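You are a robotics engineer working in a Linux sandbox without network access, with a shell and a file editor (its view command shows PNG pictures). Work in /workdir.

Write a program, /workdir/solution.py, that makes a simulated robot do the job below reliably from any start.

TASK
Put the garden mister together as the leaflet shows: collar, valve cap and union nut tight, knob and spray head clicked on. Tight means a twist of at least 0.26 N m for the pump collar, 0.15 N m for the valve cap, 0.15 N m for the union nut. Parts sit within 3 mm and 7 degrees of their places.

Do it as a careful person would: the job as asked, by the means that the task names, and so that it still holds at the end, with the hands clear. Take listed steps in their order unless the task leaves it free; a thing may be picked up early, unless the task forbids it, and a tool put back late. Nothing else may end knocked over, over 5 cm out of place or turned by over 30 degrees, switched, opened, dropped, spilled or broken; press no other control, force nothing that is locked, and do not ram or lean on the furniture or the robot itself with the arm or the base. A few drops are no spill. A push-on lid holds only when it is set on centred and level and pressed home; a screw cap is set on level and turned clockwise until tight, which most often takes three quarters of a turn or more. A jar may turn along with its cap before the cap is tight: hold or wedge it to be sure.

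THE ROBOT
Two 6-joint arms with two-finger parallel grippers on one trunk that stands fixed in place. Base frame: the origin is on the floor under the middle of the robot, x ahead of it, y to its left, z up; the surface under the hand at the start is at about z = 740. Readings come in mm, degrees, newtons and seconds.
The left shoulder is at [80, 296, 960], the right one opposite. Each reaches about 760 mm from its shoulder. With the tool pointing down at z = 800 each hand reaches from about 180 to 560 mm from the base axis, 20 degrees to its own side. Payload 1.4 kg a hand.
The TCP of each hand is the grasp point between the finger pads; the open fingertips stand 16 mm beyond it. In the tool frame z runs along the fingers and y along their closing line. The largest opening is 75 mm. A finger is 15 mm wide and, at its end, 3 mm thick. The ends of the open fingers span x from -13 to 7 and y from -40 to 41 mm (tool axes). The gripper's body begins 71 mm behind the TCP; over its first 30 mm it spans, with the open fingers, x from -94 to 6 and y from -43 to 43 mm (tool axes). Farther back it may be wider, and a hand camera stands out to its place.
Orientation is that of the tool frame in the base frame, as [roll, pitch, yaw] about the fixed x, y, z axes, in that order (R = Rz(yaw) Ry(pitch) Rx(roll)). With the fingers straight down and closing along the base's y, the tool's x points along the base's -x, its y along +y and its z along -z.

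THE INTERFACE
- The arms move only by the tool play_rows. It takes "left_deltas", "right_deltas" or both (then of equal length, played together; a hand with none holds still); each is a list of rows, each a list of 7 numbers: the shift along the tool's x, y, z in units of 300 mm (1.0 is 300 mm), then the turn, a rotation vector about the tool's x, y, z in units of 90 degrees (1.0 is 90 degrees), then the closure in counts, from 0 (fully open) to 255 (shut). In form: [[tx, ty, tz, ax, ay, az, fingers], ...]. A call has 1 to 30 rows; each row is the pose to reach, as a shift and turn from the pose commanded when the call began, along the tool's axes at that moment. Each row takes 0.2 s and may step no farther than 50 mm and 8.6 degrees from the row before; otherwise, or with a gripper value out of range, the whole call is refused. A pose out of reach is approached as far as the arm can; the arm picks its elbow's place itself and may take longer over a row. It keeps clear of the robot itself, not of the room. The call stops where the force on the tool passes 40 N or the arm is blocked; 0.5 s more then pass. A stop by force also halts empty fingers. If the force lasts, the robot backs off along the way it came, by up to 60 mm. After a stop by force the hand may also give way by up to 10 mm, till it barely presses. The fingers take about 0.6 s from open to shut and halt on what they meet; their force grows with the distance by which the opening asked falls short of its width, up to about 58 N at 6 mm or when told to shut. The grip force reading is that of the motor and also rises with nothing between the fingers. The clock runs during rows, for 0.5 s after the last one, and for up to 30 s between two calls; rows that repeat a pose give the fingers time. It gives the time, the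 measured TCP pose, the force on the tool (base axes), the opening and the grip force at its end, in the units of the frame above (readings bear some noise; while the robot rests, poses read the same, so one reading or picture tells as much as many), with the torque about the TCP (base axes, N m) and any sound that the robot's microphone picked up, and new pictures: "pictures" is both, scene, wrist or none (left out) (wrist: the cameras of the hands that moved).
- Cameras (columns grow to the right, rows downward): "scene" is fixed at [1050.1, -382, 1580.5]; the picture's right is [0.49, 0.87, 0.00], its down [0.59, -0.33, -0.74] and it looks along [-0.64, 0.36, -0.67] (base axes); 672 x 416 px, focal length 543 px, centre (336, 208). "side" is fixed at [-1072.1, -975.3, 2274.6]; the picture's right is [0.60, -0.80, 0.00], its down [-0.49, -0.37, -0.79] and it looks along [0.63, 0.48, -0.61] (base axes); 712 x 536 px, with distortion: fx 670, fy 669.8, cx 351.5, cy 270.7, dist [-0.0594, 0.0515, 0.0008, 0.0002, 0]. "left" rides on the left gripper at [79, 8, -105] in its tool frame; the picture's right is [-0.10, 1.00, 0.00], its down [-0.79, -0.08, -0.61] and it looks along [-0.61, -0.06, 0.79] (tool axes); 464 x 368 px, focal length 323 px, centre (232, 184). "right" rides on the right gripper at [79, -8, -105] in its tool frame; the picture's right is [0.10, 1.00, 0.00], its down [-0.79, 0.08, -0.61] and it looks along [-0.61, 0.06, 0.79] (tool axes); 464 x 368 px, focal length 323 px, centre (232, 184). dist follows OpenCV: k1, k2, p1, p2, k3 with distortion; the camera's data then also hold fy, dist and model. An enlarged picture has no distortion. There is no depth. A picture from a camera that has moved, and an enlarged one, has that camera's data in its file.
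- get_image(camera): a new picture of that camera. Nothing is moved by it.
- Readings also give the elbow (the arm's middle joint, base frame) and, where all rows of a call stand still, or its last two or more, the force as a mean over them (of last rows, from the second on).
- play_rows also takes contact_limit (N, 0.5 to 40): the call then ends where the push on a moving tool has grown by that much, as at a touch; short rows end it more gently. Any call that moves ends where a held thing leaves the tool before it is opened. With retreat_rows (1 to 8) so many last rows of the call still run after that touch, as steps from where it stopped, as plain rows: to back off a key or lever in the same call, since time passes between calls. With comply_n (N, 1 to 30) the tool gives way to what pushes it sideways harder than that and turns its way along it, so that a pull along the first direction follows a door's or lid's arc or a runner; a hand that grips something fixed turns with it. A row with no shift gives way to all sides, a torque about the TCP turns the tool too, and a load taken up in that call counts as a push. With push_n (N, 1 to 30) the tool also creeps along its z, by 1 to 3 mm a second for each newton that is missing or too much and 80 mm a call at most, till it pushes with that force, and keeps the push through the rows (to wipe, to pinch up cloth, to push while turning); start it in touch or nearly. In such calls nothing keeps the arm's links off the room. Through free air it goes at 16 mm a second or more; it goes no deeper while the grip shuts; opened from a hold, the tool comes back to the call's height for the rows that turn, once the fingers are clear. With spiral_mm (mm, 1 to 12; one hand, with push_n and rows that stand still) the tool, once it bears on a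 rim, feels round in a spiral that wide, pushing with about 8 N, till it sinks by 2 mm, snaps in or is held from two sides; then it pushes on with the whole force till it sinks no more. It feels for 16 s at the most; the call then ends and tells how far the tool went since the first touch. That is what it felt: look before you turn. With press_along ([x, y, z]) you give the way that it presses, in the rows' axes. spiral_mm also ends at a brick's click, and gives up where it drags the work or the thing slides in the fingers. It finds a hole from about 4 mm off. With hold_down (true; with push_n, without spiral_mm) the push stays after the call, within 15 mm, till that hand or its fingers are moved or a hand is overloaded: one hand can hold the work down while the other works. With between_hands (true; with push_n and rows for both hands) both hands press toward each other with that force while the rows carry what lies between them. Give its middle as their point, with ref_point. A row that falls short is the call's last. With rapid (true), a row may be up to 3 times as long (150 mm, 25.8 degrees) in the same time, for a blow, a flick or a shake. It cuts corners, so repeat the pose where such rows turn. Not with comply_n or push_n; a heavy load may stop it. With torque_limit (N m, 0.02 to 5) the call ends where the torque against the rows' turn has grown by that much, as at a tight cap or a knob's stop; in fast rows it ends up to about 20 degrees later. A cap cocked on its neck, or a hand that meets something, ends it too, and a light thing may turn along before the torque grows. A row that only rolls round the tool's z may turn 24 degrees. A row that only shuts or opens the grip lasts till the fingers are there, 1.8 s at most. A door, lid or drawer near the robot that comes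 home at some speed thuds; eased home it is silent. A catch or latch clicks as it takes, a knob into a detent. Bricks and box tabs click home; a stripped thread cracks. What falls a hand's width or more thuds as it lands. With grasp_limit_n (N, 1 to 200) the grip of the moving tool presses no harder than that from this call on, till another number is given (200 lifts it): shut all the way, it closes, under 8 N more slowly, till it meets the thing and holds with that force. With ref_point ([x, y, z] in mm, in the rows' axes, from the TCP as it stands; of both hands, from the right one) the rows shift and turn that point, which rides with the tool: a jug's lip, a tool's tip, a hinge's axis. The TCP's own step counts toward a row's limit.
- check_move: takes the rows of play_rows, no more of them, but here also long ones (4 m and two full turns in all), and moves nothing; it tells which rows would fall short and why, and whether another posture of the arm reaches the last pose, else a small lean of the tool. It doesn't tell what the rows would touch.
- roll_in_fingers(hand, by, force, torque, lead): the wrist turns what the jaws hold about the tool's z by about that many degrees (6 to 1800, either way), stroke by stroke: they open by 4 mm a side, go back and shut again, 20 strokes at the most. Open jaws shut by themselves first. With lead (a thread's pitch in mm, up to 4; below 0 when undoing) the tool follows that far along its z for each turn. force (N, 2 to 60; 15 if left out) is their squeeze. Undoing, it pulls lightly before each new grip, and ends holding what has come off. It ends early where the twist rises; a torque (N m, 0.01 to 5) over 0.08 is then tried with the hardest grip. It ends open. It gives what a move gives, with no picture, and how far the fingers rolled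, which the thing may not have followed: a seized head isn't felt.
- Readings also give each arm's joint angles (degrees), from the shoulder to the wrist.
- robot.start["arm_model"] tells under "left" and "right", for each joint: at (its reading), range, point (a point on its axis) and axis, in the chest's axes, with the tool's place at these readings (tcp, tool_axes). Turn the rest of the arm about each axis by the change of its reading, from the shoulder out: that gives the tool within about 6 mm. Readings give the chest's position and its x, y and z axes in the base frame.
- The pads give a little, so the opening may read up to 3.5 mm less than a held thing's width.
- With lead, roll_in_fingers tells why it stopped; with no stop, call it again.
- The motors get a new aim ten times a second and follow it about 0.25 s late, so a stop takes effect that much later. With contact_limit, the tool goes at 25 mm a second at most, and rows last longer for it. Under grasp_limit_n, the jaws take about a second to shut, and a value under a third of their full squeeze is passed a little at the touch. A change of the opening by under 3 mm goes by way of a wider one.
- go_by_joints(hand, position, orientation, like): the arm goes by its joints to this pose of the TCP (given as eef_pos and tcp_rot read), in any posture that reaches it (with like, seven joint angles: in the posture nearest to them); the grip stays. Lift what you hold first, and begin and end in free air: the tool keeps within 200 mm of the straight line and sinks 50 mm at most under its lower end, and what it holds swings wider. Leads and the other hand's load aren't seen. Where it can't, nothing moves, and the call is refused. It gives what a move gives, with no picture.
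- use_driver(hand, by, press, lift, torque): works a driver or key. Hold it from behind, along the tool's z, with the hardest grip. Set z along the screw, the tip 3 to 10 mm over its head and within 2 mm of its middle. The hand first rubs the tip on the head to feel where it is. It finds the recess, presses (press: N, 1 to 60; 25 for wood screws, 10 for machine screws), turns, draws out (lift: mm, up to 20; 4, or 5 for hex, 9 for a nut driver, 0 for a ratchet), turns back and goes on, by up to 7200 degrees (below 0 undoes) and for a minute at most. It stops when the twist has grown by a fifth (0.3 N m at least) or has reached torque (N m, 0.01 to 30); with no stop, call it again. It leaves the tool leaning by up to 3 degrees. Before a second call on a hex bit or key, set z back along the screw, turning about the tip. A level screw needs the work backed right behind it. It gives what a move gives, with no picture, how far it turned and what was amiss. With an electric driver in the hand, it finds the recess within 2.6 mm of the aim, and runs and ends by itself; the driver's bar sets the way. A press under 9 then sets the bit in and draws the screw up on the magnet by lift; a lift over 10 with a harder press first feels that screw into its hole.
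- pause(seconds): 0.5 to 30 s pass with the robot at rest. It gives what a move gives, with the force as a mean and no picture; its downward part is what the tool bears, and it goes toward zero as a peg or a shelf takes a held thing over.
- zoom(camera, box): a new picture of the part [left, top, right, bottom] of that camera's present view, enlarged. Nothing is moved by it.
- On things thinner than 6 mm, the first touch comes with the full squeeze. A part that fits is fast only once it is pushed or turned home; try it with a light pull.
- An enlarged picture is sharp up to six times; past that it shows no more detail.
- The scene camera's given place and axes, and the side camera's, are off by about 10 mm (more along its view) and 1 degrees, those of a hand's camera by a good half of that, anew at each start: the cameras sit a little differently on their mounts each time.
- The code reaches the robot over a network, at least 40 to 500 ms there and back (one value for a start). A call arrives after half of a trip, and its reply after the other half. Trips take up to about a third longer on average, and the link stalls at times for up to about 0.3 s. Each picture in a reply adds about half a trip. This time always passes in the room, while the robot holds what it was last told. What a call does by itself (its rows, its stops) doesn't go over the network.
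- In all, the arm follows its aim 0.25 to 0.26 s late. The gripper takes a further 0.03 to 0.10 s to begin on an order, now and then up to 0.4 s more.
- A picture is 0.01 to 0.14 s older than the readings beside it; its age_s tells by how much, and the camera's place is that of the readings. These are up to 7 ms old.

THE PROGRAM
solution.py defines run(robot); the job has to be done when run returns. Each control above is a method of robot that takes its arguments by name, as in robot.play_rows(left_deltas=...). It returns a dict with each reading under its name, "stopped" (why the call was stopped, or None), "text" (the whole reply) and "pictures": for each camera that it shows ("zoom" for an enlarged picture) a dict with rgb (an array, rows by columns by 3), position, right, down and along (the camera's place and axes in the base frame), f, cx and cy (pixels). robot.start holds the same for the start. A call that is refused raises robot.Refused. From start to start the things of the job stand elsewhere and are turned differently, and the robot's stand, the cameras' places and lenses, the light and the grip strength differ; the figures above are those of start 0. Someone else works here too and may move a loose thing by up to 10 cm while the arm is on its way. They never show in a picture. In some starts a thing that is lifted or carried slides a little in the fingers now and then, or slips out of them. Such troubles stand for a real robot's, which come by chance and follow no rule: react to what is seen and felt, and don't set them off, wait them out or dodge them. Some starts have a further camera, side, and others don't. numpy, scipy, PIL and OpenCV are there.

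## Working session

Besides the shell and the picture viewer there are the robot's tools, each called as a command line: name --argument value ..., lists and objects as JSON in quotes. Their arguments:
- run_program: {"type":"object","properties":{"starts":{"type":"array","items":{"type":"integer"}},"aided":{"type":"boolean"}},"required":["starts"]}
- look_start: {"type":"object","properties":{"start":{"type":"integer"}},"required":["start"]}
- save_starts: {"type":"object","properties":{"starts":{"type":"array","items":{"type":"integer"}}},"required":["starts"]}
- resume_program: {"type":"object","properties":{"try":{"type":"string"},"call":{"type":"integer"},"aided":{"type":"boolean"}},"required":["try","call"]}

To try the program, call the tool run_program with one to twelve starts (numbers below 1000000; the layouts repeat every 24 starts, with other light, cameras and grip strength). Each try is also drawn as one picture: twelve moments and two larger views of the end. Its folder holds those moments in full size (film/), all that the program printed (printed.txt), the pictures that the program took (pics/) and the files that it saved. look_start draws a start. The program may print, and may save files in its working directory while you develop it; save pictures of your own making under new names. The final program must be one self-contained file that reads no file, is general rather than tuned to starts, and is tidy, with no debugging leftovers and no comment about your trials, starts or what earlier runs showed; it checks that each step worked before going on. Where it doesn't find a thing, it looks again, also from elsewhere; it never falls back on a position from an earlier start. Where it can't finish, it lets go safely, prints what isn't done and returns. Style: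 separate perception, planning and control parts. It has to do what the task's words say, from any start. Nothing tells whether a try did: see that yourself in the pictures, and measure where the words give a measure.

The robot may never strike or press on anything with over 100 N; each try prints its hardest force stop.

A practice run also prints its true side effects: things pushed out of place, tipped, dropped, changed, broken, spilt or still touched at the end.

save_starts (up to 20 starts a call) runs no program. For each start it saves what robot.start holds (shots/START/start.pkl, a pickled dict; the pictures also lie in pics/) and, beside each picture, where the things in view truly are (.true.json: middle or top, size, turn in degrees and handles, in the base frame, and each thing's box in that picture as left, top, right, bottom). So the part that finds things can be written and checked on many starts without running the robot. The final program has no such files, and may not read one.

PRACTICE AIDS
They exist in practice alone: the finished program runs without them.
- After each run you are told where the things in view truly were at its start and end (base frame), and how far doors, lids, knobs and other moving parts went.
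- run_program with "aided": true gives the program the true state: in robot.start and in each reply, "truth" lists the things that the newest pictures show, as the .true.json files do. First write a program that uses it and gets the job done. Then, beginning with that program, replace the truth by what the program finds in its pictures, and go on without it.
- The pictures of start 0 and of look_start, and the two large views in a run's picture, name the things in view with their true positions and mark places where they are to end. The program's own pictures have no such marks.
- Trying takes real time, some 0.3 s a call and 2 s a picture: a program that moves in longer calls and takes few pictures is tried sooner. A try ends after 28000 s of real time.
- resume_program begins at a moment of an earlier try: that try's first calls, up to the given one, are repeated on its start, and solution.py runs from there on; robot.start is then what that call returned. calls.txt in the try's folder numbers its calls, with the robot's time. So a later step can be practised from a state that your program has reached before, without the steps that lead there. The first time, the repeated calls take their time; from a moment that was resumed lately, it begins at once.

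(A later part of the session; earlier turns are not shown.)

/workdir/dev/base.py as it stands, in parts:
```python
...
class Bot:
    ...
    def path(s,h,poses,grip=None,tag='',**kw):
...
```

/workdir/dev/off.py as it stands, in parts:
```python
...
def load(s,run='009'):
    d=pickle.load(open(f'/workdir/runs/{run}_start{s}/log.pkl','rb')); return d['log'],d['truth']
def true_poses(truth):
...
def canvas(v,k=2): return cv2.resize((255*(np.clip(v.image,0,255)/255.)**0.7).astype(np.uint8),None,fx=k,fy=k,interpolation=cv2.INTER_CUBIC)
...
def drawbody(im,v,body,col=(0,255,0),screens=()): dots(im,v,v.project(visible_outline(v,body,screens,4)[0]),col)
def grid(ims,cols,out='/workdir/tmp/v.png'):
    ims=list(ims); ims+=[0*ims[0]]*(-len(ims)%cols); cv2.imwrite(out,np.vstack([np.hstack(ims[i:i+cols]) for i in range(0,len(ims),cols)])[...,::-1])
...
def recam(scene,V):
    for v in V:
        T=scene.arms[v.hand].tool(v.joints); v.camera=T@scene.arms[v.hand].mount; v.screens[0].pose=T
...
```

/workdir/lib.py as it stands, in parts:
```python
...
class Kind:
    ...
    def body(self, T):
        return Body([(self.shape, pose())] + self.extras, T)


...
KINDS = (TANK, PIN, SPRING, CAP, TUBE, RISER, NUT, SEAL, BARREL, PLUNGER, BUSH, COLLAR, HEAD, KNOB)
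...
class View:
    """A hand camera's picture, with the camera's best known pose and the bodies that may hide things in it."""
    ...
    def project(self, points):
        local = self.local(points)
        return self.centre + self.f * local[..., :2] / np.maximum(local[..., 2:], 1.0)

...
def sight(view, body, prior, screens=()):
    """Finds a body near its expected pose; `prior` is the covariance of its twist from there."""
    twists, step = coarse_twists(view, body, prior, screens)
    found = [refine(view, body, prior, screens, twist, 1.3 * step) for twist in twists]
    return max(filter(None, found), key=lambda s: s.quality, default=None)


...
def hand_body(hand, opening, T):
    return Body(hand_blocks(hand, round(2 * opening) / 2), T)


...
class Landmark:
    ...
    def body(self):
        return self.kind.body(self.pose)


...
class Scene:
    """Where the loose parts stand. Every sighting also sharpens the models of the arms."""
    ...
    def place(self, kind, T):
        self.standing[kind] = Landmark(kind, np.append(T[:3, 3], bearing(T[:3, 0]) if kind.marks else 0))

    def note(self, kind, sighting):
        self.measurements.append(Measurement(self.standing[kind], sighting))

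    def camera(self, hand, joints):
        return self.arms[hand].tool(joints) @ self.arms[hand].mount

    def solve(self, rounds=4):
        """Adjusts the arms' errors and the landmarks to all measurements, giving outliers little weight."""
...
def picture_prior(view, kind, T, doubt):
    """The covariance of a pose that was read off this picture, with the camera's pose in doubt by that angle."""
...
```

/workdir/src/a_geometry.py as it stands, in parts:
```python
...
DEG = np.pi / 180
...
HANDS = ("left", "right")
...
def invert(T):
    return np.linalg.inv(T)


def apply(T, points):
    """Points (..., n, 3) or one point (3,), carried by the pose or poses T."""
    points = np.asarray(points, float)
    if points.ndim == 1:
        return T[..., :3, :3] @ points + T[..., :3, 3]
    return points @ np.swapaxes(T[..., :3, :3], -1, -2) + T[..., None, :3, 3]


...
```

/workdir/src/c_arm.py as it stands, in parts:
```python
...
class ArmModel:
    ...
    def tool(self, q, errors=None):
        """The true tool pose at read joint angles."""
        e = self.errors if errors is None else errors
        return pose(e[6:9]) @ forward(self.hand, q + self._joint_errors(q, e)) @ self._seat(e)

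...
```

run_program --starts '[0,1,2,3,4,5,6,7,8,9,10,11]' --aided true

```text
start 0: the program ran to its end; ended at 121 s after 119 calls; force stops 0; side effects: none; picture: runs/010_start0/film.png
truly, at the start (base frame, mm): garden mister tank middle [437.0, 165.0, 811.0], turned 14.0 degrees; neck seal middle [398.0, 380.0, 748.0], turned -152.0 degrees; pump barrel middle [611.0, 451.0, 794.0], turned -40.0 degrees; pump plunger middle [537.0, 342.0, 811.0], turned -30.0 degrees; guide bush middle [649.0, 89.0, 752.0], turned -76.0 degrees; valve pin middle [339.0, -218.0, 763.0], turned -21.0 degrees; valve spring middle [337.0, -287.0, 754.0], turned -162.0 degrees; dip tube middle [575.0, -157.0, 802.0], turned -88.0 degrees; riser pipe middle [519.0, -6.0, 777.0], turned -99.0 degrees; pump collar middle [368.0, 455.0, 759.0], turned -85.0 degrees; pump knob middle [404.0, 289.0, 759.0], turned -97.0 degrees; valve cap middle [364.0, 27.0, 751.0], turned -81.0 degrees; union nut middle [506.0, -314.0, 757.0], turned 148.0 degrees; spray head middle [460.0, -218.0, 759.0], turned 119.0 degrees; parts tray middle [477.0, 408.0, 746.0], turned -85.0 degrees; parts tray middle [478.0, -231.0, 757.0], turned -88.0 degrees
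truly, at the end (base frame, mm): garden mister tank middle [437.0, 165.0, 811.0], turned 14.0 degrees; neck seal middle [398.0, 380.0, 748.0], turned -152.0 degrees; pump barrel middle [611.0, 451.0, 794.0], turned -40.0 degrees; pump plunger middle [537.0, 342.0, 811.0], turned -30.0 degrees; guide bush middle [649.0, 89.0, 752.0], turned -76.0 degrees; valve pin middle [339.0, -218.0, 763.0], turned -21.0 degrees; valve spring middle [337.0, -287.0, 754.0], turned -162.0 degrees; dip tube middle [575.0, -157.0, 802.0], turned -88.0 degrees; riser pipe middle [519.0, -6.0, 777.0], turned -99.0 degrees; pump collar middle [368.0, 455.0, 759.0], turned -85.0 degrees; pump knob middle [404.0, 289.0, 759.0], turned -97.0 degrees; valve cap middle [364.0, 27.0, 751.0], turned -81.0 degrees; union nut middle [506.0, -314.0, 757.0], turned 148.0 degrees; spray head middle [460.0, -218.0, 759.0], turned 119.0 degrees; parts tray middle [477.0, 408.0, 746.0], turned -85.0 degrees; parts tray middle [478.0, -231.0, 757.0], turned -88.0 degrees

start 1: the program ran to its end; ended at 129 s after 114 calls; force stops 0; side effects: none; picture: runs/010_start1/film.png
truly, at the start (base frame, mm): garden mister tank middle [585.0, -3.0, 811.0], turned -78.0 degrees; neck seal middle [373.0, 171.0, 744.0], turned -173.0 degrees; pump barrel middle [426.0, 275.0, 794.0], turned -87.0 degrees; pump plunger middle [396.0, 104.0, 808.0], turned 147.0 degrees; guide bush middle [612.0, 498.0, 752.0], turned -20.0 degrees; valve pin middle [433.0, -66.0, 759.0], turned -114.0 degrees; valve spring middle [445.0, -171.0, 754.0], turned 118.0 degrees; dip tube middle [635.0, -220.0, 802.0], turned -90.0 degrees; riser pipe middle [451.0, 122.0, 777.0], turned -14.0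 degrees; pump collar middle [407.0, 435.0, 759.0], turned -46.0 degrees; pump knob middle [490.0, 190.0, 755.0], turned -111.0 degrees; valve cap middle [379.0, 13.0, 751.0], turned 139.0 degrees; union nut middle [528.0, -482.0, 753.0], turned -30.0 degrees; spray head middle [803.0, -273.0, 755.0], turned -150.0 degrees; parts tray middle [535.0, -290.0, 757.0], turned -90.0 degrees; parts tray middle [535.0, 340.0, 746.0], turned -90.0 degrees
truly, at the end (base frame, mm): garden mister tank middle [585.0, -3.0, 811.0], turned -78.0 degrees; neck seal middle [373.0, 171.0, 744.0], turned -173.0 degrees; pump barrel middle [426.0, 275.0, 794.0], turned -87.0 degrees; pump plunger middle [396.0, 104.0, 808.0], turned 147.0 degrees; guide bush middle [612.0, 498.0, 752.0], turned -20.0 degrees; valve pin middle [433.0, -66.0, 759.0], turned -114.0 degrees; valve spring middle [445.0, -171.0, 754.0], turned 118.0 degrees; dip tube middle [635.0, -220.0, 802.0], turned -90.0 degrees; riser pipe middle [451.0, 122.0, 777.0], turned -14.0 degrees; pump collar middle [407.0, 435.0, 759.0], turned -46.0 degrees; pump knob middle [490.0, 190.0, 755.0], turned -111.0 degrees; valve cap middle [379.0, 13.0, 751.0], turned 139.0 degrees; union nut middle [528.0, -482.0, 753.0], turned -30.0 degrees; spray head middle [803.0, -273.0, 755.0], turned -150.0 degrees; parts tray middle [535.0, 340.0, 746.0], turned -90.0 degrees; parts tray middle [535.0, -290.0, 757.0], turned -90.0 degrees

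start 2: the program ran to its end; ended at 57 s after 124 calls; force stops 0; side effects: none; picture: runs/010_start2/film.png
truly, at the start (base frame, mm): garden mister tank middle [518.0, -31.0, 811.0], turned -85.0 degrees; neck seal middle [551.0, 233.0, 748.0], turned 152.0 degrees; pump barrel middle [433.0, 473.0, 790.0], turned -135.0 degrees; pump plunger middle [391.0, 303.0, 811.0], turned 125.0 degrees; guide bush middle [336.0, -40.0, 752.0], turned -175.0 degrees; valve pin middle [358.0, -111.0, 759.0], turned -105.0 degrees; valve spring middle [385.0, -36.0, 750.0], turned 85.0 degrees; dip tube middle [585.0, -270.0, 802.0], turned -90.0 degrees; riser pipe middle [472.0, -188.0, 777.0], turned 29.0 degrees; pump collar middle [353.0, 61.0, 755.0], turned 77.0 degrees; pump knob middle [306.0, 327.0, 755.0], turned 17.0 degrees; valve cap middle [679.0, -488.0, 751.0], turned 5.0 degrees; union nut middle [482.0, -420.0, 757.0], turned 58.0 degrees; spray head middle [537.0, -416.0, 759.0], turned -157.0 degrees; parts tray middle [485.0, -340.0, 757.0], turned -90.0 degrees; parts tray middle [485.0, 290.0, 746.0], turned -90.0 degrees
truly, at the end (base frame, mm): garden mister tank middle [518.0, -31.0, 811.0], turned -85.0 degrees; neck seal middle [551.0, 233.0, 748.0], turned 152.0 degrees; pump barrel middle [433.0, 473.0, 790.0], turned -135.0 degrees; pump plunger middle [391.0, 303.0, 811.0], turned 125.0 degrees; guide bush middle [336.0, -40.0, 752.0], turned -175.0 degrees; valve pin middle [358.0, -111.0, 759.0], turned -105.0 degrees; valve spring middle [385.0, -36.0, 750.0], turned 85.0 degrees; dip tube middle [585.0, -270.0, 802.0], turned -90.0 degrees; riser pipe middle [472.0, -188.0, 777.0], turned 29.0 degrees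; pump collar middle [353.0, 61.0, 755.0], turned 77.0 degrees; pump knob middle [306.0, 327.0, 755.0], turned 17.0 degrees; valve cap middle [679.0, -488.0, 751.0], turned 5.0 degrees; union nut middle [482.0, -420.0, 757.0], turned 58.0 degrees; spray head middle [537.0, -416.0, 759.0], turned -157.0 degrees; parts tray middle [485.0, -340.0, 757.0], turned -90.0 degrees; parts tray middle [485.0, 290.0, 746.0], turned -90.0 degrees

start 3: the program ran to its end; ended at 60 s after 116 calls; force stops 0; side effects: none; picture: runs/010_start3/film.png
truly, at the start (base frame, mm): garden mister tank middle [504.0, 45.0, 811.0], turned 98.0 degrees; neck seal middle [365.0, 228.0, 744.0], turned -113.0 degrees; pump barrel middle [338.0, 521.0, 794.0], turned 172.0 degrees; pump plunger middle [508.0, 470.0, 811.0], turned 96.0 degrees; guide bush middle [324.0, 33.0, 752.0], turned 166.0 degrees; valve pin middle [376.0, 154.0, 759.0], turned -47.0 degrees; valve spring middle [588.0, -222.0, 754.0], turned 118.0 degrees; dip tube middle [596.0, -182.0, 802.0], turned -92.0 degrees; riser pipe middle [480.0, -222.0, 781.0], turned -178.0 degrees; pump collar middle [364.0, 378.0, 759.0], turned 150.0 degrees; pump knob middle [504.0, 239.0, 755.0], turned 85.0 degrees; valve cap middle [293.0, -258.0, 751.0], turned 167.0 degrees; union nut middle [298.0, -59.0, 753.0], turned -103.0 degrees; spray head middle [526.0, -153.0, 759.0], turned 163.0 degrees; parts tray middle [494.0, -249.0, 757.0], turned -92.0 degrees; parts tray middle [477.0, 439.0, 746.0], turned -85.0 degrees
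truly, at the end (base frame, mm): garden mister tank middle [504.0, 45.0, 811.0], turned 98.0 degrees; neck seal middle [365.0, 228.0, 744.0], turned -113.0 degrees; pump barrel middle [338.0, 521.0, 794.0], turned 172.0 degrees; pump plunger middle [508.0, 470.0, 811.0], turned 96.0 degrees; guide bush middle [324.0, 33.0, 752.0], turned 166.0 degrees; valve pin middle [376.0, 154.0, 759.0], turned -47.0 degrees; valve spring middle [588.0, -222.0, 754.0], turned 118.0 degrees; dip tube middle [596.0, -182.0, 802.0], turned -92.0 degrees; riser pipe middle [480.0, -222.0, 781.0], turned -178.0 degrees; pump collar middle [364.0, 378.0, 759.0], turned 150.0 degrees; pump knob middle [504.0, 239.0, 755.0], turned 85.0 degrees; valve cap middle [293.0, -258.0, 751.0], turned 167.0 degrees; union nut middle [298.0, -59.0, 753.0], turned -103.0 degrees; spray head middle [526.0, -153.0, 759.0], turned 163.0 degrees; parts tray middle [477.0, 439.0, 746.0], turned -85.0 degrees; parts tray middle [494.0, -249.0, 757.0], turned -92.0 degrees

start 4: the program ran to its end; ended at 72 s after 117 calls; force stops 0; side effects: none; picture: runs/010_start4/film.png
truly, at the start (base frame, mm): garden mister tank middle [460.0, 42.0, 811.0], turned 52.0 degrees; neck seal middle [434.0, 319.0, 748.0], turned 69.0 degrees; pump barrel middle [601.0, 433.0, 794.0], turned -12.0 degrees; pump plunger middle [531.0, 361.0, 811.0], turned -141.0 degrees; guide bush middle [276.0, 100.0, 752.0], turned -140.0 degrees; valve pin middle [381.0, -208.0, 763.0], turned -129.0 degrees; valve spring middle [311.0, 173.0, 750.0], turned 40.0 degrees; dip tube middle [535.0, -220.0, 802.0], turned -90.0 degrees; riser pipe middle [466.0, -316.0, 781.0], turned 9.0 degrees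; pump collar middle [343.0, 417.0, 759.0], turned -80.0 degrees; pump knob middle [390.0, 533.0, 755.0], turned -63.0 degrees; valve cap middle [469.0, -484.0, 751.0], turned -74.0 degrees; union nut middle [505.0, -382.0, 757.0], turned -124.0 degrees; spray head middle [516.0, -132.0, 755.0], turned -125.0 degrees; parts tray middle [435.0, -290.0, 757.0], turned -90.0 degrees; parts tray middle [466.0, 384.0, 746.0], turned -91.0 degrees
truly, at the end (base frame, mm): garden mister tank middle [460.0, 42.0, 811.0], turned 52.0 degrees; neck seal middle [434.0, 319.0, 748.0], turned 69.0 degrees; pump barrel middle [601.0, 433.0, 794.0], turned -12.0 degrees; pump plunger middle [531.0, 361.0, 811.0], turned -141.0 degrees; guide bush middle [276.0, 100.0, 752.0], turned -140.0 degrees; valve pin middle [381.0, -208.0, 763.0], turned -129.0 degrees; valve spring middle [311.0, 173.0, 750.0], turned 40.0 degrees; dip tube middle [535.0, -220.0, 802.0], turned -90.0 degrees; riser pipe middle [466.0, -316.0, 781.0], turned 9.0 degrees; pump collar middle [343.0, 417.0, 759.0], turned -80.0 degrees; pump knob middle [390.0, 533.0, 755.0], turned -63.0 degrees; valve cap middle [469.0, -484.0, 751.0], turned -74.0 degrees; union nut middle [505.0, -382.0, 757.0], turned -124.0 degrees; spray head middle [516.0, -132.0, 755.0], turned -125.0 degrees; parts tray middle [466.0, 384.0, 746.0], turned -91.0 degrees; parts tray middle [435.0, -290.0, 757.0], turned -90.0 degrees

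start 5: the program ran to its end; ended at 74 s after 128 calls; force stops 0; side effects: none; picture: runs/010_start5/film.png
truly, at the start (base frame, mm): garden mister tank middle [552.0, -38.0, 811.0], turned 74.0 degrees; neck seal middle [337.0, 277.0, 748.0], turned -16.0 degrees; pump barrel middle [615.0, 220.0, 794.0], turned -152.0 degrees; pump plunger middle [456.0, 299.0, 811.0], turned 176.0 degrees; guide bush middle [394.0, 22.0, 752.0], turned -152.0 degrees; valve pin middle [643.0, -506.0, 759.0], turned -40.0 degrees; valve spring middle [291.0, -270.0, 750.0], turned -66.0 degrees; dip tube middle [585.0, -270.0, 802.0], turned -90.0 degrees; riser pipe middle [469.0, -223.0, 781.0], turned -166.0 degrees; pump collar middle [515.0, 393.0, 759.0], turned 64.0 degrees; pump knob middle [461.0, 188.0, 759.0], turned -16.0 degrees; valve cap middle [378.0, -52.0, 751.0], turned -44.0 degrees; union nut middle [548.0, -324.0, 757.0], turned 173.0 degrees; spray head middle [406.0, -397.0, 759.0], turned 117.0 degrees; parts tray middle [485.0, -340.0, 757.0], turned -90.0 degrees; parts tray middle [473.0, 297.0, 746.0], turned -90.0 degrees
truly, at the end (base frame, mm): garden mister tank middle [552.0, -38.0, 811.0], turned 74.0 degrees; pump barrel middle [615.0, 220.0, 794.0], turned -152.0 degrees; pump plunger middle [456.0, 299.0, 811.0], turned 176.0 degrees; guide bush middle [394.0, 22.0, 752.0], turned -152.0 degrees; valve pin middle [643.0, -506.0, 759.0], turned -40.0 degrees; valve spring middle [291.0, -270.0, 750.0], turned -66.0 degrees; dip tube middle [585.0, -270.0, 802.0], turned -90.0 degrees; riser pipe middle [469.0, -223.0, 781.0], turned -166.0 degrees; pump collar middle [515.0, 393.0, 759.0], turned 64.0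 degrees; pump knob middle [461.0, 188.0, 759.0], turned -16.0 degrees; valve cap middle [378.0, -52.0, 751.0], turned -44.0 degrees; union nut middle [548.0, -324.0, 757.0], turned 173.0 degrees; spray head middle [406.0, -397.0, 759.0], turned 117.0 degrees; parts tray middle [485.0, -340.0, 757.0], turned -90.0 degrees; parts tray middle [473.0, 297.0, 746.0], turned -90.0 degrees

start 6: the program ran to its end; ended at 67 s after 122 calls; force stops 0; side effects: none; picture: runs/010_start6/film.png
truly, at the start (base frame, mm): garden mister tank middle [568.0, 52.0, 811.0], turned -91.0 degrees; neck seal middle [458.0, 197.0, 744.0], turned -87.0 degrees; pump barrel middle [701.0, 366.0, 794.0], turned -76.0 degrees; pump plunger middle [673.0, -65.0, 808.0], turned -170.0 degrees; guide bush middle [445.0, 342.0, 756.0], turned -72.0 degrees; valve pin middle [582.0, -349.0, 763.0], turned 21.0 degrees; valve spring middle [404.0, -256.0, 750.0], turned 108.0 degrees; dip tube middle [685.0, -170.0, 802.0], turned -90.0 degrees; riser pipe middle [433.0, -354.0, 781.0], turned 1.0 degrees; pump collar middle [499.0, 509.0, 759.0], turned 46.0 degrees; pump knob middle [510.0, 317.0, 759.0], turned 49.0 degrees; valve cap middle [446.0, -272.0, 755.0], turned 2.0 degrees; union nut middle [480.0, -349.0, 757.0], turned 131.0 degrees; spray head middle [446.0, -172.0, 759.0], turned -135.0 degrees; parts tray middle [585.0, -240.0, 757.0], turned -90.0 degrees; parts tray middle [573.0, 414.0, 746.0], turned -93.0 degrees
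truly, at the end (base frame, mm): garden mister tank middle [568.0, 52.0, 811.0], turned -91.0 degrees; neck seal middle [458.0, 197.0, 744.0], turned -87.0 degrees; pump barrel middle [701.0, 366.0, 794.0], turned -76.0 degrees; pump plunger middle [673.0, -65.0, 808.0], turned -170.0 degrees; guide bush middle [445.0, 342.0, 756.0], turned -72.0 degrees; valve pin middle [582.0, -349.0, 763.0], turned 21.0 degrees; valve spring middle [404.0, -256.0, 750.0], turned 108.0 degrees; dip tube middle [685.0, -170.0, 802.0], turned -90.0 degrees; riser pipe middle [433.0, -354.0, 781.0], turned 1.0 degrees; pump collar middle [499.0, 509.0, 759.0], turned 46.0 degrees; pump knob middle [510.0, 317.0, 759.0], turned 49.0 degrees; valve cap middle [446.0, -272.0, 755.0], turned 2.0 degrees; union nut middle [480.0, -349.0, 757.0], turned 131.0 degrees; spray head middle [446.0, -172.0, 759.0], turned -135.0 degrees; parts tray middle [573.0, 414.0, 746.0], turned -93.0 degrees; parts tray middle [585.0, -240.0, 757.0], turned -90.0 degrees

start 7: the program ran to its end; ended at 78 s after 112 calls; force stops 0; side effects: none; picture: runs/010_start7/film.png
truly, at the start (base frame, mm): garden mister tank middle [532.0, 22.0, 811.0], turned -172.0 degrees; neck seal middle [329.0, 62.0, 744.0], turned -148.0 degrees; pump barrel middle [587.0, 220.0, 790.0], turned 3.0 degrees; pump plunger middle [299.0, 196.0, 808.0], turned -19.0 degrees; guide bush middle [492.0, 504.0, 756.0], turned -39.0 degrees; valve pin middle [374.0, -330.0, 763.0], turned -33.0 degrees; valve spring middle [439.0, -417.0, 750.0], turned 93.0 degrees; dip tube middle [574.0, -152.0, 802.0], turned -88.0 degrees; riser pipe middle [305.0, -15.0, 777.0], turned 80.0 degrees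; pump collar middle [366.0, 427.0, 759.0], turned -111.0 degrees; pump knob middle [570.0, 523.0, 759.0], turned 13.0 degrees; valve cap middle [561.0, -251.0, 755.0], turned 95.0 degrees; union nut middle [539.0, -325.0, 757.0], turned -168.0 degrees; spray head middle [448.0, -324.0, 759.0], turned 116.0 degrees; parts tray middle [482.0, 405.0, 746.0], turned -88.0 degrees; parts tray middle [476.0, -226.0, 757.0], turned -88.0 degrees
truly, at the end (base frame, mm): garden mister tank middle [532.0, 22.0, 811.0], turned -172.0 degrees; neck seal middle [329.0, 62.0, 744.0], turned -148.0 degrees; pump barrel middle [587.0, 220.0, 790.0], turned 3.0 degrees; pump plunger middle [299.0, 196.0, 808.0], turned -19.0 degrees; guide bush middle [492.0, 504.0, 756.0], turned -39.0 degrees; valve pin middle [374.0, -330.0, 763.0], turned -33.0 degrees; valve spring middle [439.0, -417.0, 750.0], turned 93.0 degrees; dip tube middle [574.0, -152.0, 802.0], turned -88.0 degrees; riser pipe middle [305.0, -15.0, 777.0], turned 80.0 degrees; pump collar middle [366.0, 427.0, 759.0], turned -111.0 degrees; pump knob middle [570.0, 523.0, 759.0], turned 13.0 degrees; valve cap middle [561.0, -251.0, 755.0], turned 95.0 degrees; union nut middle [539.0, -325.0, 757.0], turned -168.0 degrees; spray head middle [448.0, -324.0, 759.0], turned 116.0 degrees; parts tray middle [482.0, 405.0, 746.0], turned -88.0 degrees; parts tray middle [476.0, -226.0, 757.0], turned -88.0 degrees

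start 8: the program ran to its end; ended at 50 s after 109 calls; force stops 0; side effects: none; picture: runs/010_start8/film.png
truly, at the start (base frame, mm): garden mister tank middle [509.0, -25.0, 811.0], turned -89.0 degrees; neck seal middle [400.0, 279.0, 748.0], turned -31.0 degrees; pump barrel middle [557.0, 331.0, 794.0], turned 145.0 degrees; pump plunger middle [568.0, 228.0, 811.0], turned -36.0 degrees; guide bush middle [626.0, 429.0, 752.0], turned 169.0 degrees; valve pin middle [457.0, -446.0, 763.0], turned -64.0 degrees; valve spring middle [274.0, 31.0, 750.0], turned 141.0 degrees; dip tube middle [525.0, -309.0, 802.0], turned -85.0 degrees; riser pipe middle [357.0, 16.0, 777.0], turned 151.0 degrees; pump collar middle [310.0, 304.0, 759.0], turned -168.0 degrees; pump knob middle [405.0, 368.0, 759.0], turned -101.0 degrees; valve cap middle [297.0, -326.0, 755.0], turned -92.0 degrees; union nut middle [407.0, -9.0, 753.0], turned -150.0 degrees; spray head middle [292.0, -69.0, 755.0], turned 101.0 degrees; parts tray middle [431.0, -388.0, 757.0], turned -85.0 degrees; parts tray middle [422.0, 281.0, 746.0], turned -91.0 degrees
truly, at the end (base frame, mm): garden mister tank middle [509.0, -25.0, 811.0], turned -89.0 degrees; neck seal middle [400.0, 279.0, 748.0], turned -31.0 degrees; pump barrel middle [557.0, 331.0, 794.0], turned 145.0 degrees; pump plunger middle [568.0, 228.0, 811.0], turned -36.0 degrees; guide bush middle [626.0, 429.0, 752.0], turned 169.0 degrees; valve pin middle [457.0, -446.0, 763.0], turned -64.0 degrees; valve spring middle [274.0, 31.0, 750.0], turned 141.0 degrees; dip tube middle [525.0, -309.0, 802.0], turned -85.0 degrees; riser pipe middle [357.0, 16.0, 777.0], turned 151.0 degrees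; pump collar middle [310.0, 304.0, 759.0], turned -168.0 degrees; pump knob middle [405.0, 368.0, 759.0], turned -101.0 degrees; valve cap middle [297.0, -326.0, 755.0], turned -92.0 degrees; union nut middle [407.0, -9.0, 753.0], turned -150.0 degrees; spray head middle [292.0, -69.0, 755.0], turned 101.0 degrees; parts tray middle [431.0, -388.0, 757.0], turned -85.0 degrees; parts tray middle [422.0, 281.0, 746.0], turned -91.0 degrees

start 9: the program ran to its end; ended at 57 s after 114 calls; force stops 0; side effects: none; picture: runs/010_start9/film.png
truly, at the start (base frame, mm): garden mister tank middle [528.0, 47.0, 811.0], turned -83.0 degrees; neck seal middle [348.0, 323.0, 748.0], turned -76.0 degrees; pump barrel middle [546.0, 236.0, 790.0], turned 126.0 degrees; pump plunger middle [399.0, 191.0, 808.0], turned -32.0 degrees; guide bush middle [372.0, 112.0, 752.0], turned -130.0 degrees; valve pin middle [302.0, -278.0, 759.0], turned -62.0 degrees; valve spring middle [313.0, 191.0, 750.0], turned -11.0 degrees; dip tube middle [591.0, -199.0, 802.0], turned -91.0 degrees; riser pipe middle [545.0, -326.0, 781.0], turned 139.0 degrees; pump collar middle [389.0, 454.0, 759.0], turned 78.0 degrees; pump knob middle [532.0, 564.0, 755.0], turned 102.0 degrees; valve cap middle [445.0, -158.0, 755.0], turned -73.0 degrees; union nut middle [379.0, -78.0, 753.0], turned -62.0 degrees; spray head middle [348.0, -326.0, 759.0], turned -176.0 degrees; parts tray middle [490.0, -267.0, 757.0], turned -91.0 degrees; parts tray middle [463.0, 417.0, 746.0], turned -91.0 degrees
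truly, at the end (base frame, mm): garden mister tank middle [528.0, 47.0, 811.0], turned -83.0 degrees; neck seal middle [348.0, 323.0, 748.0], turned -76.0 degrees; pump barrel middle [546.0, 236.0, 790.0], turned 126.0 degrees; pump plunger middle [399.0, 191.0, 808.0], turned -32.0 degrees; guide bush middle [372.0, 112.0, 752.0], turned -130.0 degrees; valve pin middle [302.0, -278.0, 759.0], turned -62.0 degrees; valve spring middle [313.0, 191.0, 750.0], turned -11.0 degrees; dip tube middle [591.0, -199.0, 802.0], turned -91.0 degrees; riser pipe middle [545.0, -326.0, 781.0], turned 139.0 degrees; pump collar middle [389.0, 454.0, 759.0], turned 78.0 degrees; pump knob middle [532.0, 564.0, 755.0], turned 102.0 degrees; valve cap middle [445.0, -158.0, 755.0], turned -73.0 degrees; union nut middle [379.0, -78.0, 753.0], turned -62.0 degrees; spray head middle [348.0, -326.0, 759.0], turned -176.0 degrees; parts tray middle [463.0, 417.0, 746.0], turned -91.0 degrees; parts tray middle [490.0, -267.0, 757.0], turned -91.0 degrees

start 10: the program ran to its end; ended at 81 s after 125 calls; force stops 0; side effects: none; picture: runs/010_start10/film.png
truly, at the start (base frame, mm): garden mister tank middle [479.0, 29.0, 811.0], turned 155.0 degrees; neck seal middle [531.0, 433.0, 748.0], turned -101.0 degrees; pump barrel middle [628.0, 397.0, 794.0], turned -81.0 degrees; pump plunger middle [658.0, 77.0, 808.0], turned -132.0 degrees; guide bush middle [554.0, 363.0, 756.0], turned -75.0 degrees; valve pin middle [514.0, -130.0, 759.0], turned -147.0 degrees; valve spring middle [373.0, -137.0, 750.0], turned -29.0 degrees; dip tube middle [615.0, -229.0, 802.0], turned -88.0 degrees; riser pipe middle [457.0, -117.0, 777.0], turned 57.0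 degrees; pump collar middle [491.0, 277.0, 759.0], turned 77.0 degrees; pump knob middle [785.0, 340.0, 755.0], turned 69.0 degrees; valve cap middle [663.0, -321.0, 755.0], turned 76.0 degrees; union nut middle [373.0, -220.0, 757.0], turned 35.0 degrees; spray head middle [554.0, -225.0, 759.0], turned -7.0 degrees; parts tray middle [523.0, 365.0, 746.0], turned -92.0 degrees; parts tray middle [518.0, -303.0, 757.0], turned -88.0 degrees
truly, at the end (base frame, mm): garden mister tank middle [479.0, 29.0, 811.0], turned 155.0 degrees; neck seal middle [531.0, 433.0, 748.0], turned -101.0 degrees; pump barrel middle [628.0, 397.0, 794.0], turned -81.0 degrees; pump plunger middle [658.0, 77.0, 808.0], turned -132.0 degrees; guide bush middle [554.0, 363.0, 756.0], turned -75.0 degrees; valve pin middle [514.0, -130.0, 759.0], turned -147.0 degrees; valve spring middle [373.0, -137.0, 750.0], turned -29.0 degrees; dip tube middle [615.0, -229.0, 802.0], turned -88.0 degrees; riser pipe middle [457.0, -117.0, 777.0], turned 57.0 degrees; pump collar middle [491.0, 277.0, 759.0], turned 77.0 degrees; pump knob middle [785.0, 340.0, 755.0], turned 69.0 degrees; valve cap middle [663.0, -321.0, 755.0], turned 76.0 degrees; union nut middle [373.0, -220.0, 757.0], turned 35.0 degrees; spray head middle [554.0, -225.0, 759.0], turned -7.0 degrees; parts tray middle [523.0, 365.0, 746.0], turned -92.0 degrees; parts tray middle [518.0, -303.0, 757.0], turned -88.0 degrees

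start 11: the program ran to its end; ended at 53 s after 120 calls; force stops 0; side effects: none; picture: runs/010_start11/film.png
truly, at the start (base frame, mm): garden mister tank middle [455.0, 101.0, 811.0], turned -93.0 degrees; neck seal middle [331.0, 174.0, 744.0], turned -27.0 degrees; pump barrel middle [586.0, 340.0, 794.0], turned -74.0 degrees; pump plunger middle [566.0, 237.0, 808.0], turned -27.0 degrees; guide bush middle [662.0, 63.0, 752.0], turned 160.0 degrees; valve pin middle [367.0, -319.0, 763.0], turned 85.0 degrees; valve spring middle [321.0, -147.0, 754.0], turned -68.0 degrees; dip tube middle [564.0, -150.0, 802.0], turned -87.0 degrees; riser pipe middle [352.0, -41.0, 777.0], turned -121.0 degrees; pump collar middle [379.0, 493.0, 759.0], turned -91.0 degrees; pump knob middle [307.0, 265.0, 755.0], turned 102.0 degrees; valve cap middle [373.0, -394.0, 751.0], turned 31.0 degrees; union nut middle [532.0, -305.0, 757.0], turned -27.0 degrees; spray head middle [629.0, -175.0, 759.0], turned 92.0 degrees; parts tray middle [468.0, -225.0, 757.0], turned -87.0 degrees; parts tray middle [485.0, 401.0, 746.0], turned -87.0 degrees
truly, at the end (base frame, mm): garden mister tank middle [455.0, 101.0, 811.0], turned -93.0 degrees; neck seal middle [331.0, 174.0, 744.0], turned -27.0 degrees; pump barrel middle [586.0, 340.0, 794.0], turned -74.0 degrees; pump plunger middle [566.0, 237.0, 808.0], turned -27.0 degrees; guide bush middle [662.0, 63.0, 752.0], turned 160.0 degrees; valve pin middle [367.0, -319.0, 763.0], turned 85.0 degrees; valve spring middle [321.0, -147.0, 754.0], turned -68.0 degrees; dip tube middle [564.0, -150.0, 802.0], turned -87.0 degrees; riser pipe middle [352.0, -41.0, 777.0], turned -121.0 degrees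; pump collar middle [379.0, 493.0, 759.0], turned -91.0 degrees; pump knob middle [307.0, 265.0, 755.0], turned 102.0 degrees; valve cap middle [373.0, -394.0, 751.0], turned 31.0 degrees; union nut middle [532.0, -305.0, 757.0], turned -27.0 degrees; spray head middle [629.0, -175.0, 759.0], turned 92.0 degrees; parts tray middle [485.0, 401.0, 746.0], turned -87.0 degrees; parts tray middle [468.0, -225.0, 757.0], turned -87.0 degrees
```

```bash
cd /workdir
cat > dev/off2.py <<'E'
from off import *
np.set_printoptions(suppress=True,linewidth=200)
KN={k.name:k for k in KINDS}
def load10(s):
    d=pickle.load(open(f'/workdir/runs/010_start{s}/log.pkl','rb')); scene=Scene()
    for h in HANDS: scene.arms[h].mount=d['mounts'][h]
    def mk(e,pic,q):
        h=e['h'];T=scene.arms[h].tool(q); return View(pic,h,q,T@scene.arms[h].mount,[hand_body(h,e['tools'][h][1],T)])
    V=[mk(e,e['pic'],e['q']) for e in d['log']]
    Z=[(i,sc,KN[n],invert(V[i].camera)@T,mk(e,pic,q)) for i,e in enumerate(d['log']) for sc,n,T,pic,q in e['zooms']]
    return scene,V,Z,true_poses(d['truth'])
E
cat > tmp/t7.py <<'E'
sys=__import__('sys'); sys.path.insert(0,'/workdir/dev')
from off2 import *
R=[];AR={}
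for s in range(12):
    scene,V,Z,TP=load10(s); G=[]
    for k in KINDS: scene.place(k,TP[k])
    for i,sc,k,Tc,z in Z:
        T=V[i].camera@Tc; g=sight(z,k.body(T),picture_prior(z,k,T,3*DEG)); G.append(g)
        if g and np.linalg.norm(T[:2,3]-TP[k][:2,3])<60 and g.quality>.35: scene.note(k,g)
    mis=scene.solve(15); recam(scene,V); AR[s]=scene.arms
    for j,((i,sc,k,Tc,z),g) in enumerate(zip(Z,G)):
        c=apply(scene.standing[k].pose,k.centre); d=np.linalg.norm(V[i].project(c)-V[i].project(apply(V[i].camera@Tc,k.centre)))
        R.append((s,j,k.name,sc,d<7,g.quality if g else 0,g.share if g else 0,z.f/323,np.linalg.norm(c-V[i].eye)))
    print(s,len(mis),np.median(mis).round(1),(mis>20).sum(),[k.name for k in KINDS if not any(r[0]==s and r[2]==k.name and r[4] for r in R)])
pickle.dump((R,AR),open('tmp/r10.pkl','wb'))
for k in KINDS:
    t=[r[5] for r in R if r[2]==k.name and r[4]]; f=sorted([r[5] for r in R if r[2]==k.name and not r[4]])[::-1]
    best=sorted(max([r[5] for r in R if r[2]==k.name and r[4] and r[0]==s],default=0) for s in range(12))
    print(f'{k.name:13s} true n={len(t)}',np.percentile(t,[10,50,90]).round(2),'worst-start best',np.round(best[:3],2),'false n=',len(f),np.round(f[:5],2))
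E
time python3 tmp/t7.py
```

```text
0 45 1.6 2 []
1 47 2.3 5 []
2 47 1.2 1 []
3 44 1.5 4 []
4 46 1.2 2 []
5 50 1.4 3 []
6 51 1.9 7 []
7 44 2.0 2 []
8 41 1.4 1 []
9 46 2.0 4 []
10 55 1.6 3 []
11 49 2.2 4 []
tank          true n=22 [0.27 0.36 0.42] worst-start best [0.27 0.27 0.34] false n= 98 [0.43 0.43 0.39 0.34 0.34]
valve pin     true n=44 [0.66 0.73 0.77] worst-start best [0.69 0.69 0.73] false n= 1 [0.27]
valve spring  true n=38 [0.45 0.5  0.57] worst-start best [0.48 0.5  0.52] false n= 162 [0.84 0.63 0.62 0.62 0.61]
valve cap     true n=46 [0.63 0.7  0.79] worst-start best [0.69 0.7  0.7 ] false n= 0 []
dip tube      true n=49 [0.47 0.54 0.61] worst-start best [0.5  0.52 0.54] false n= 126 [0.54 0.45 0.43 0.42 0.37]
riser pipe    true n=44 [0.75 0.8  0.85] worst-start best [0.78 0.81 0.81] false n= 0 []
union nut     true n=52 [0.61 0.69 0.75] worst-start best [0.64 0.73 0.73] false n= 100 [0.51 0.5  0.49 0.48 0.48]
neck seal     true n=43 [0.47 0.52 0.59] worst-start best [0.5  0.52 0.52] false n= 7 [0.32 0.23 0.21 0.2  0.19]
pump barrel   true n=50 [0.58 0.65 0.69] worst-start best [0.58 0.65 0.65] false n= 19 [0.31 0.24 0.24 0.23 0.22]
pump plunger  true n=48 [0.6  0.69 0.75] worst-start best [0.62 0.68 0.69] false n= 25 [0.44 0.3  0.29 0.28 0.26]
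guide bush    true n=44 [0.67 0.72 0.75] worst-start best [0.69 0.72 0.74] false n= 1 [0.68]
pump collar   true n=23 [0.55 0.58 0.65] worst-start best [0.51 0.57 0.57] false n= 37 [0.28 0.25 0.25 0.23 0.22]
spray head    true n=40 [0.5  0.57 0.63] worst-start best [0.51 0.52 0.55] false n= 10 [0.28 0.26 0.24 0.22 0.22]
pump knob     true n=36 [0.66 0.73 0.81] worst-start best [0.68 0.69 0.73] false n= 3 [0.21 0.21 0.21]
real	1m26.106s
user	1m27.413s
sys	0m0.985s
```

```bash
cd /workdir && cat >> dev/off2.py <<'E'
def show(items,cols=4,k=1):
    ims=[];cache={}
    for s,j in items:
        if s not in cache: cache={s:load10(s)}
        scene,V,Z,TP=cache[s]; i,sc,kd,Tc,z=Z[j]; T=V[i].camera@Tc; g=sight(z,kd.body(T),picture_prior(z,kd,T,3*DEG))
        im=canvas(z,k); drawbody(im,z,kd.body(g.pose if g else T)); cv2.putText(im,f'{s},{j} {kd.name} {sc:.2f} q{g.quality if g else 0:.2f}',(2,14),0,.5,(255,255,0),1); ims.append(im)
    grid(ims,cols)
E
cat > tmp/t8.py <<'E'
sys=__import__('sys'); sys.path.insert(0,'/workdir/dev')
from off2 import *
R,AR=pickle.load(open('tmp/r10.pkl','rb'))
def pick(n,tr,c,best=False):
    L=[r for r in R if r[2]==n and r[4]==tr]
    if best: L=sorted(L,key=lambda r:-r[5])[:c]
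    else: L=L[::max(1,len(L)//c)][:c]
    return [r[:2] for r in L]
show(pick('tank',True,3)+pick('tank',False,1,True)+pick('valve spring',True,2)+pick('valve spring',False,2,True)+pick('neck seal',True,1)+pick('dip tube',True,1)+pick('spray head',True,1)+pick('union nut',False,1,True))
E
rm -f tmp/v.png; python3 tmp/t8.py
```

```text
(no output)
```

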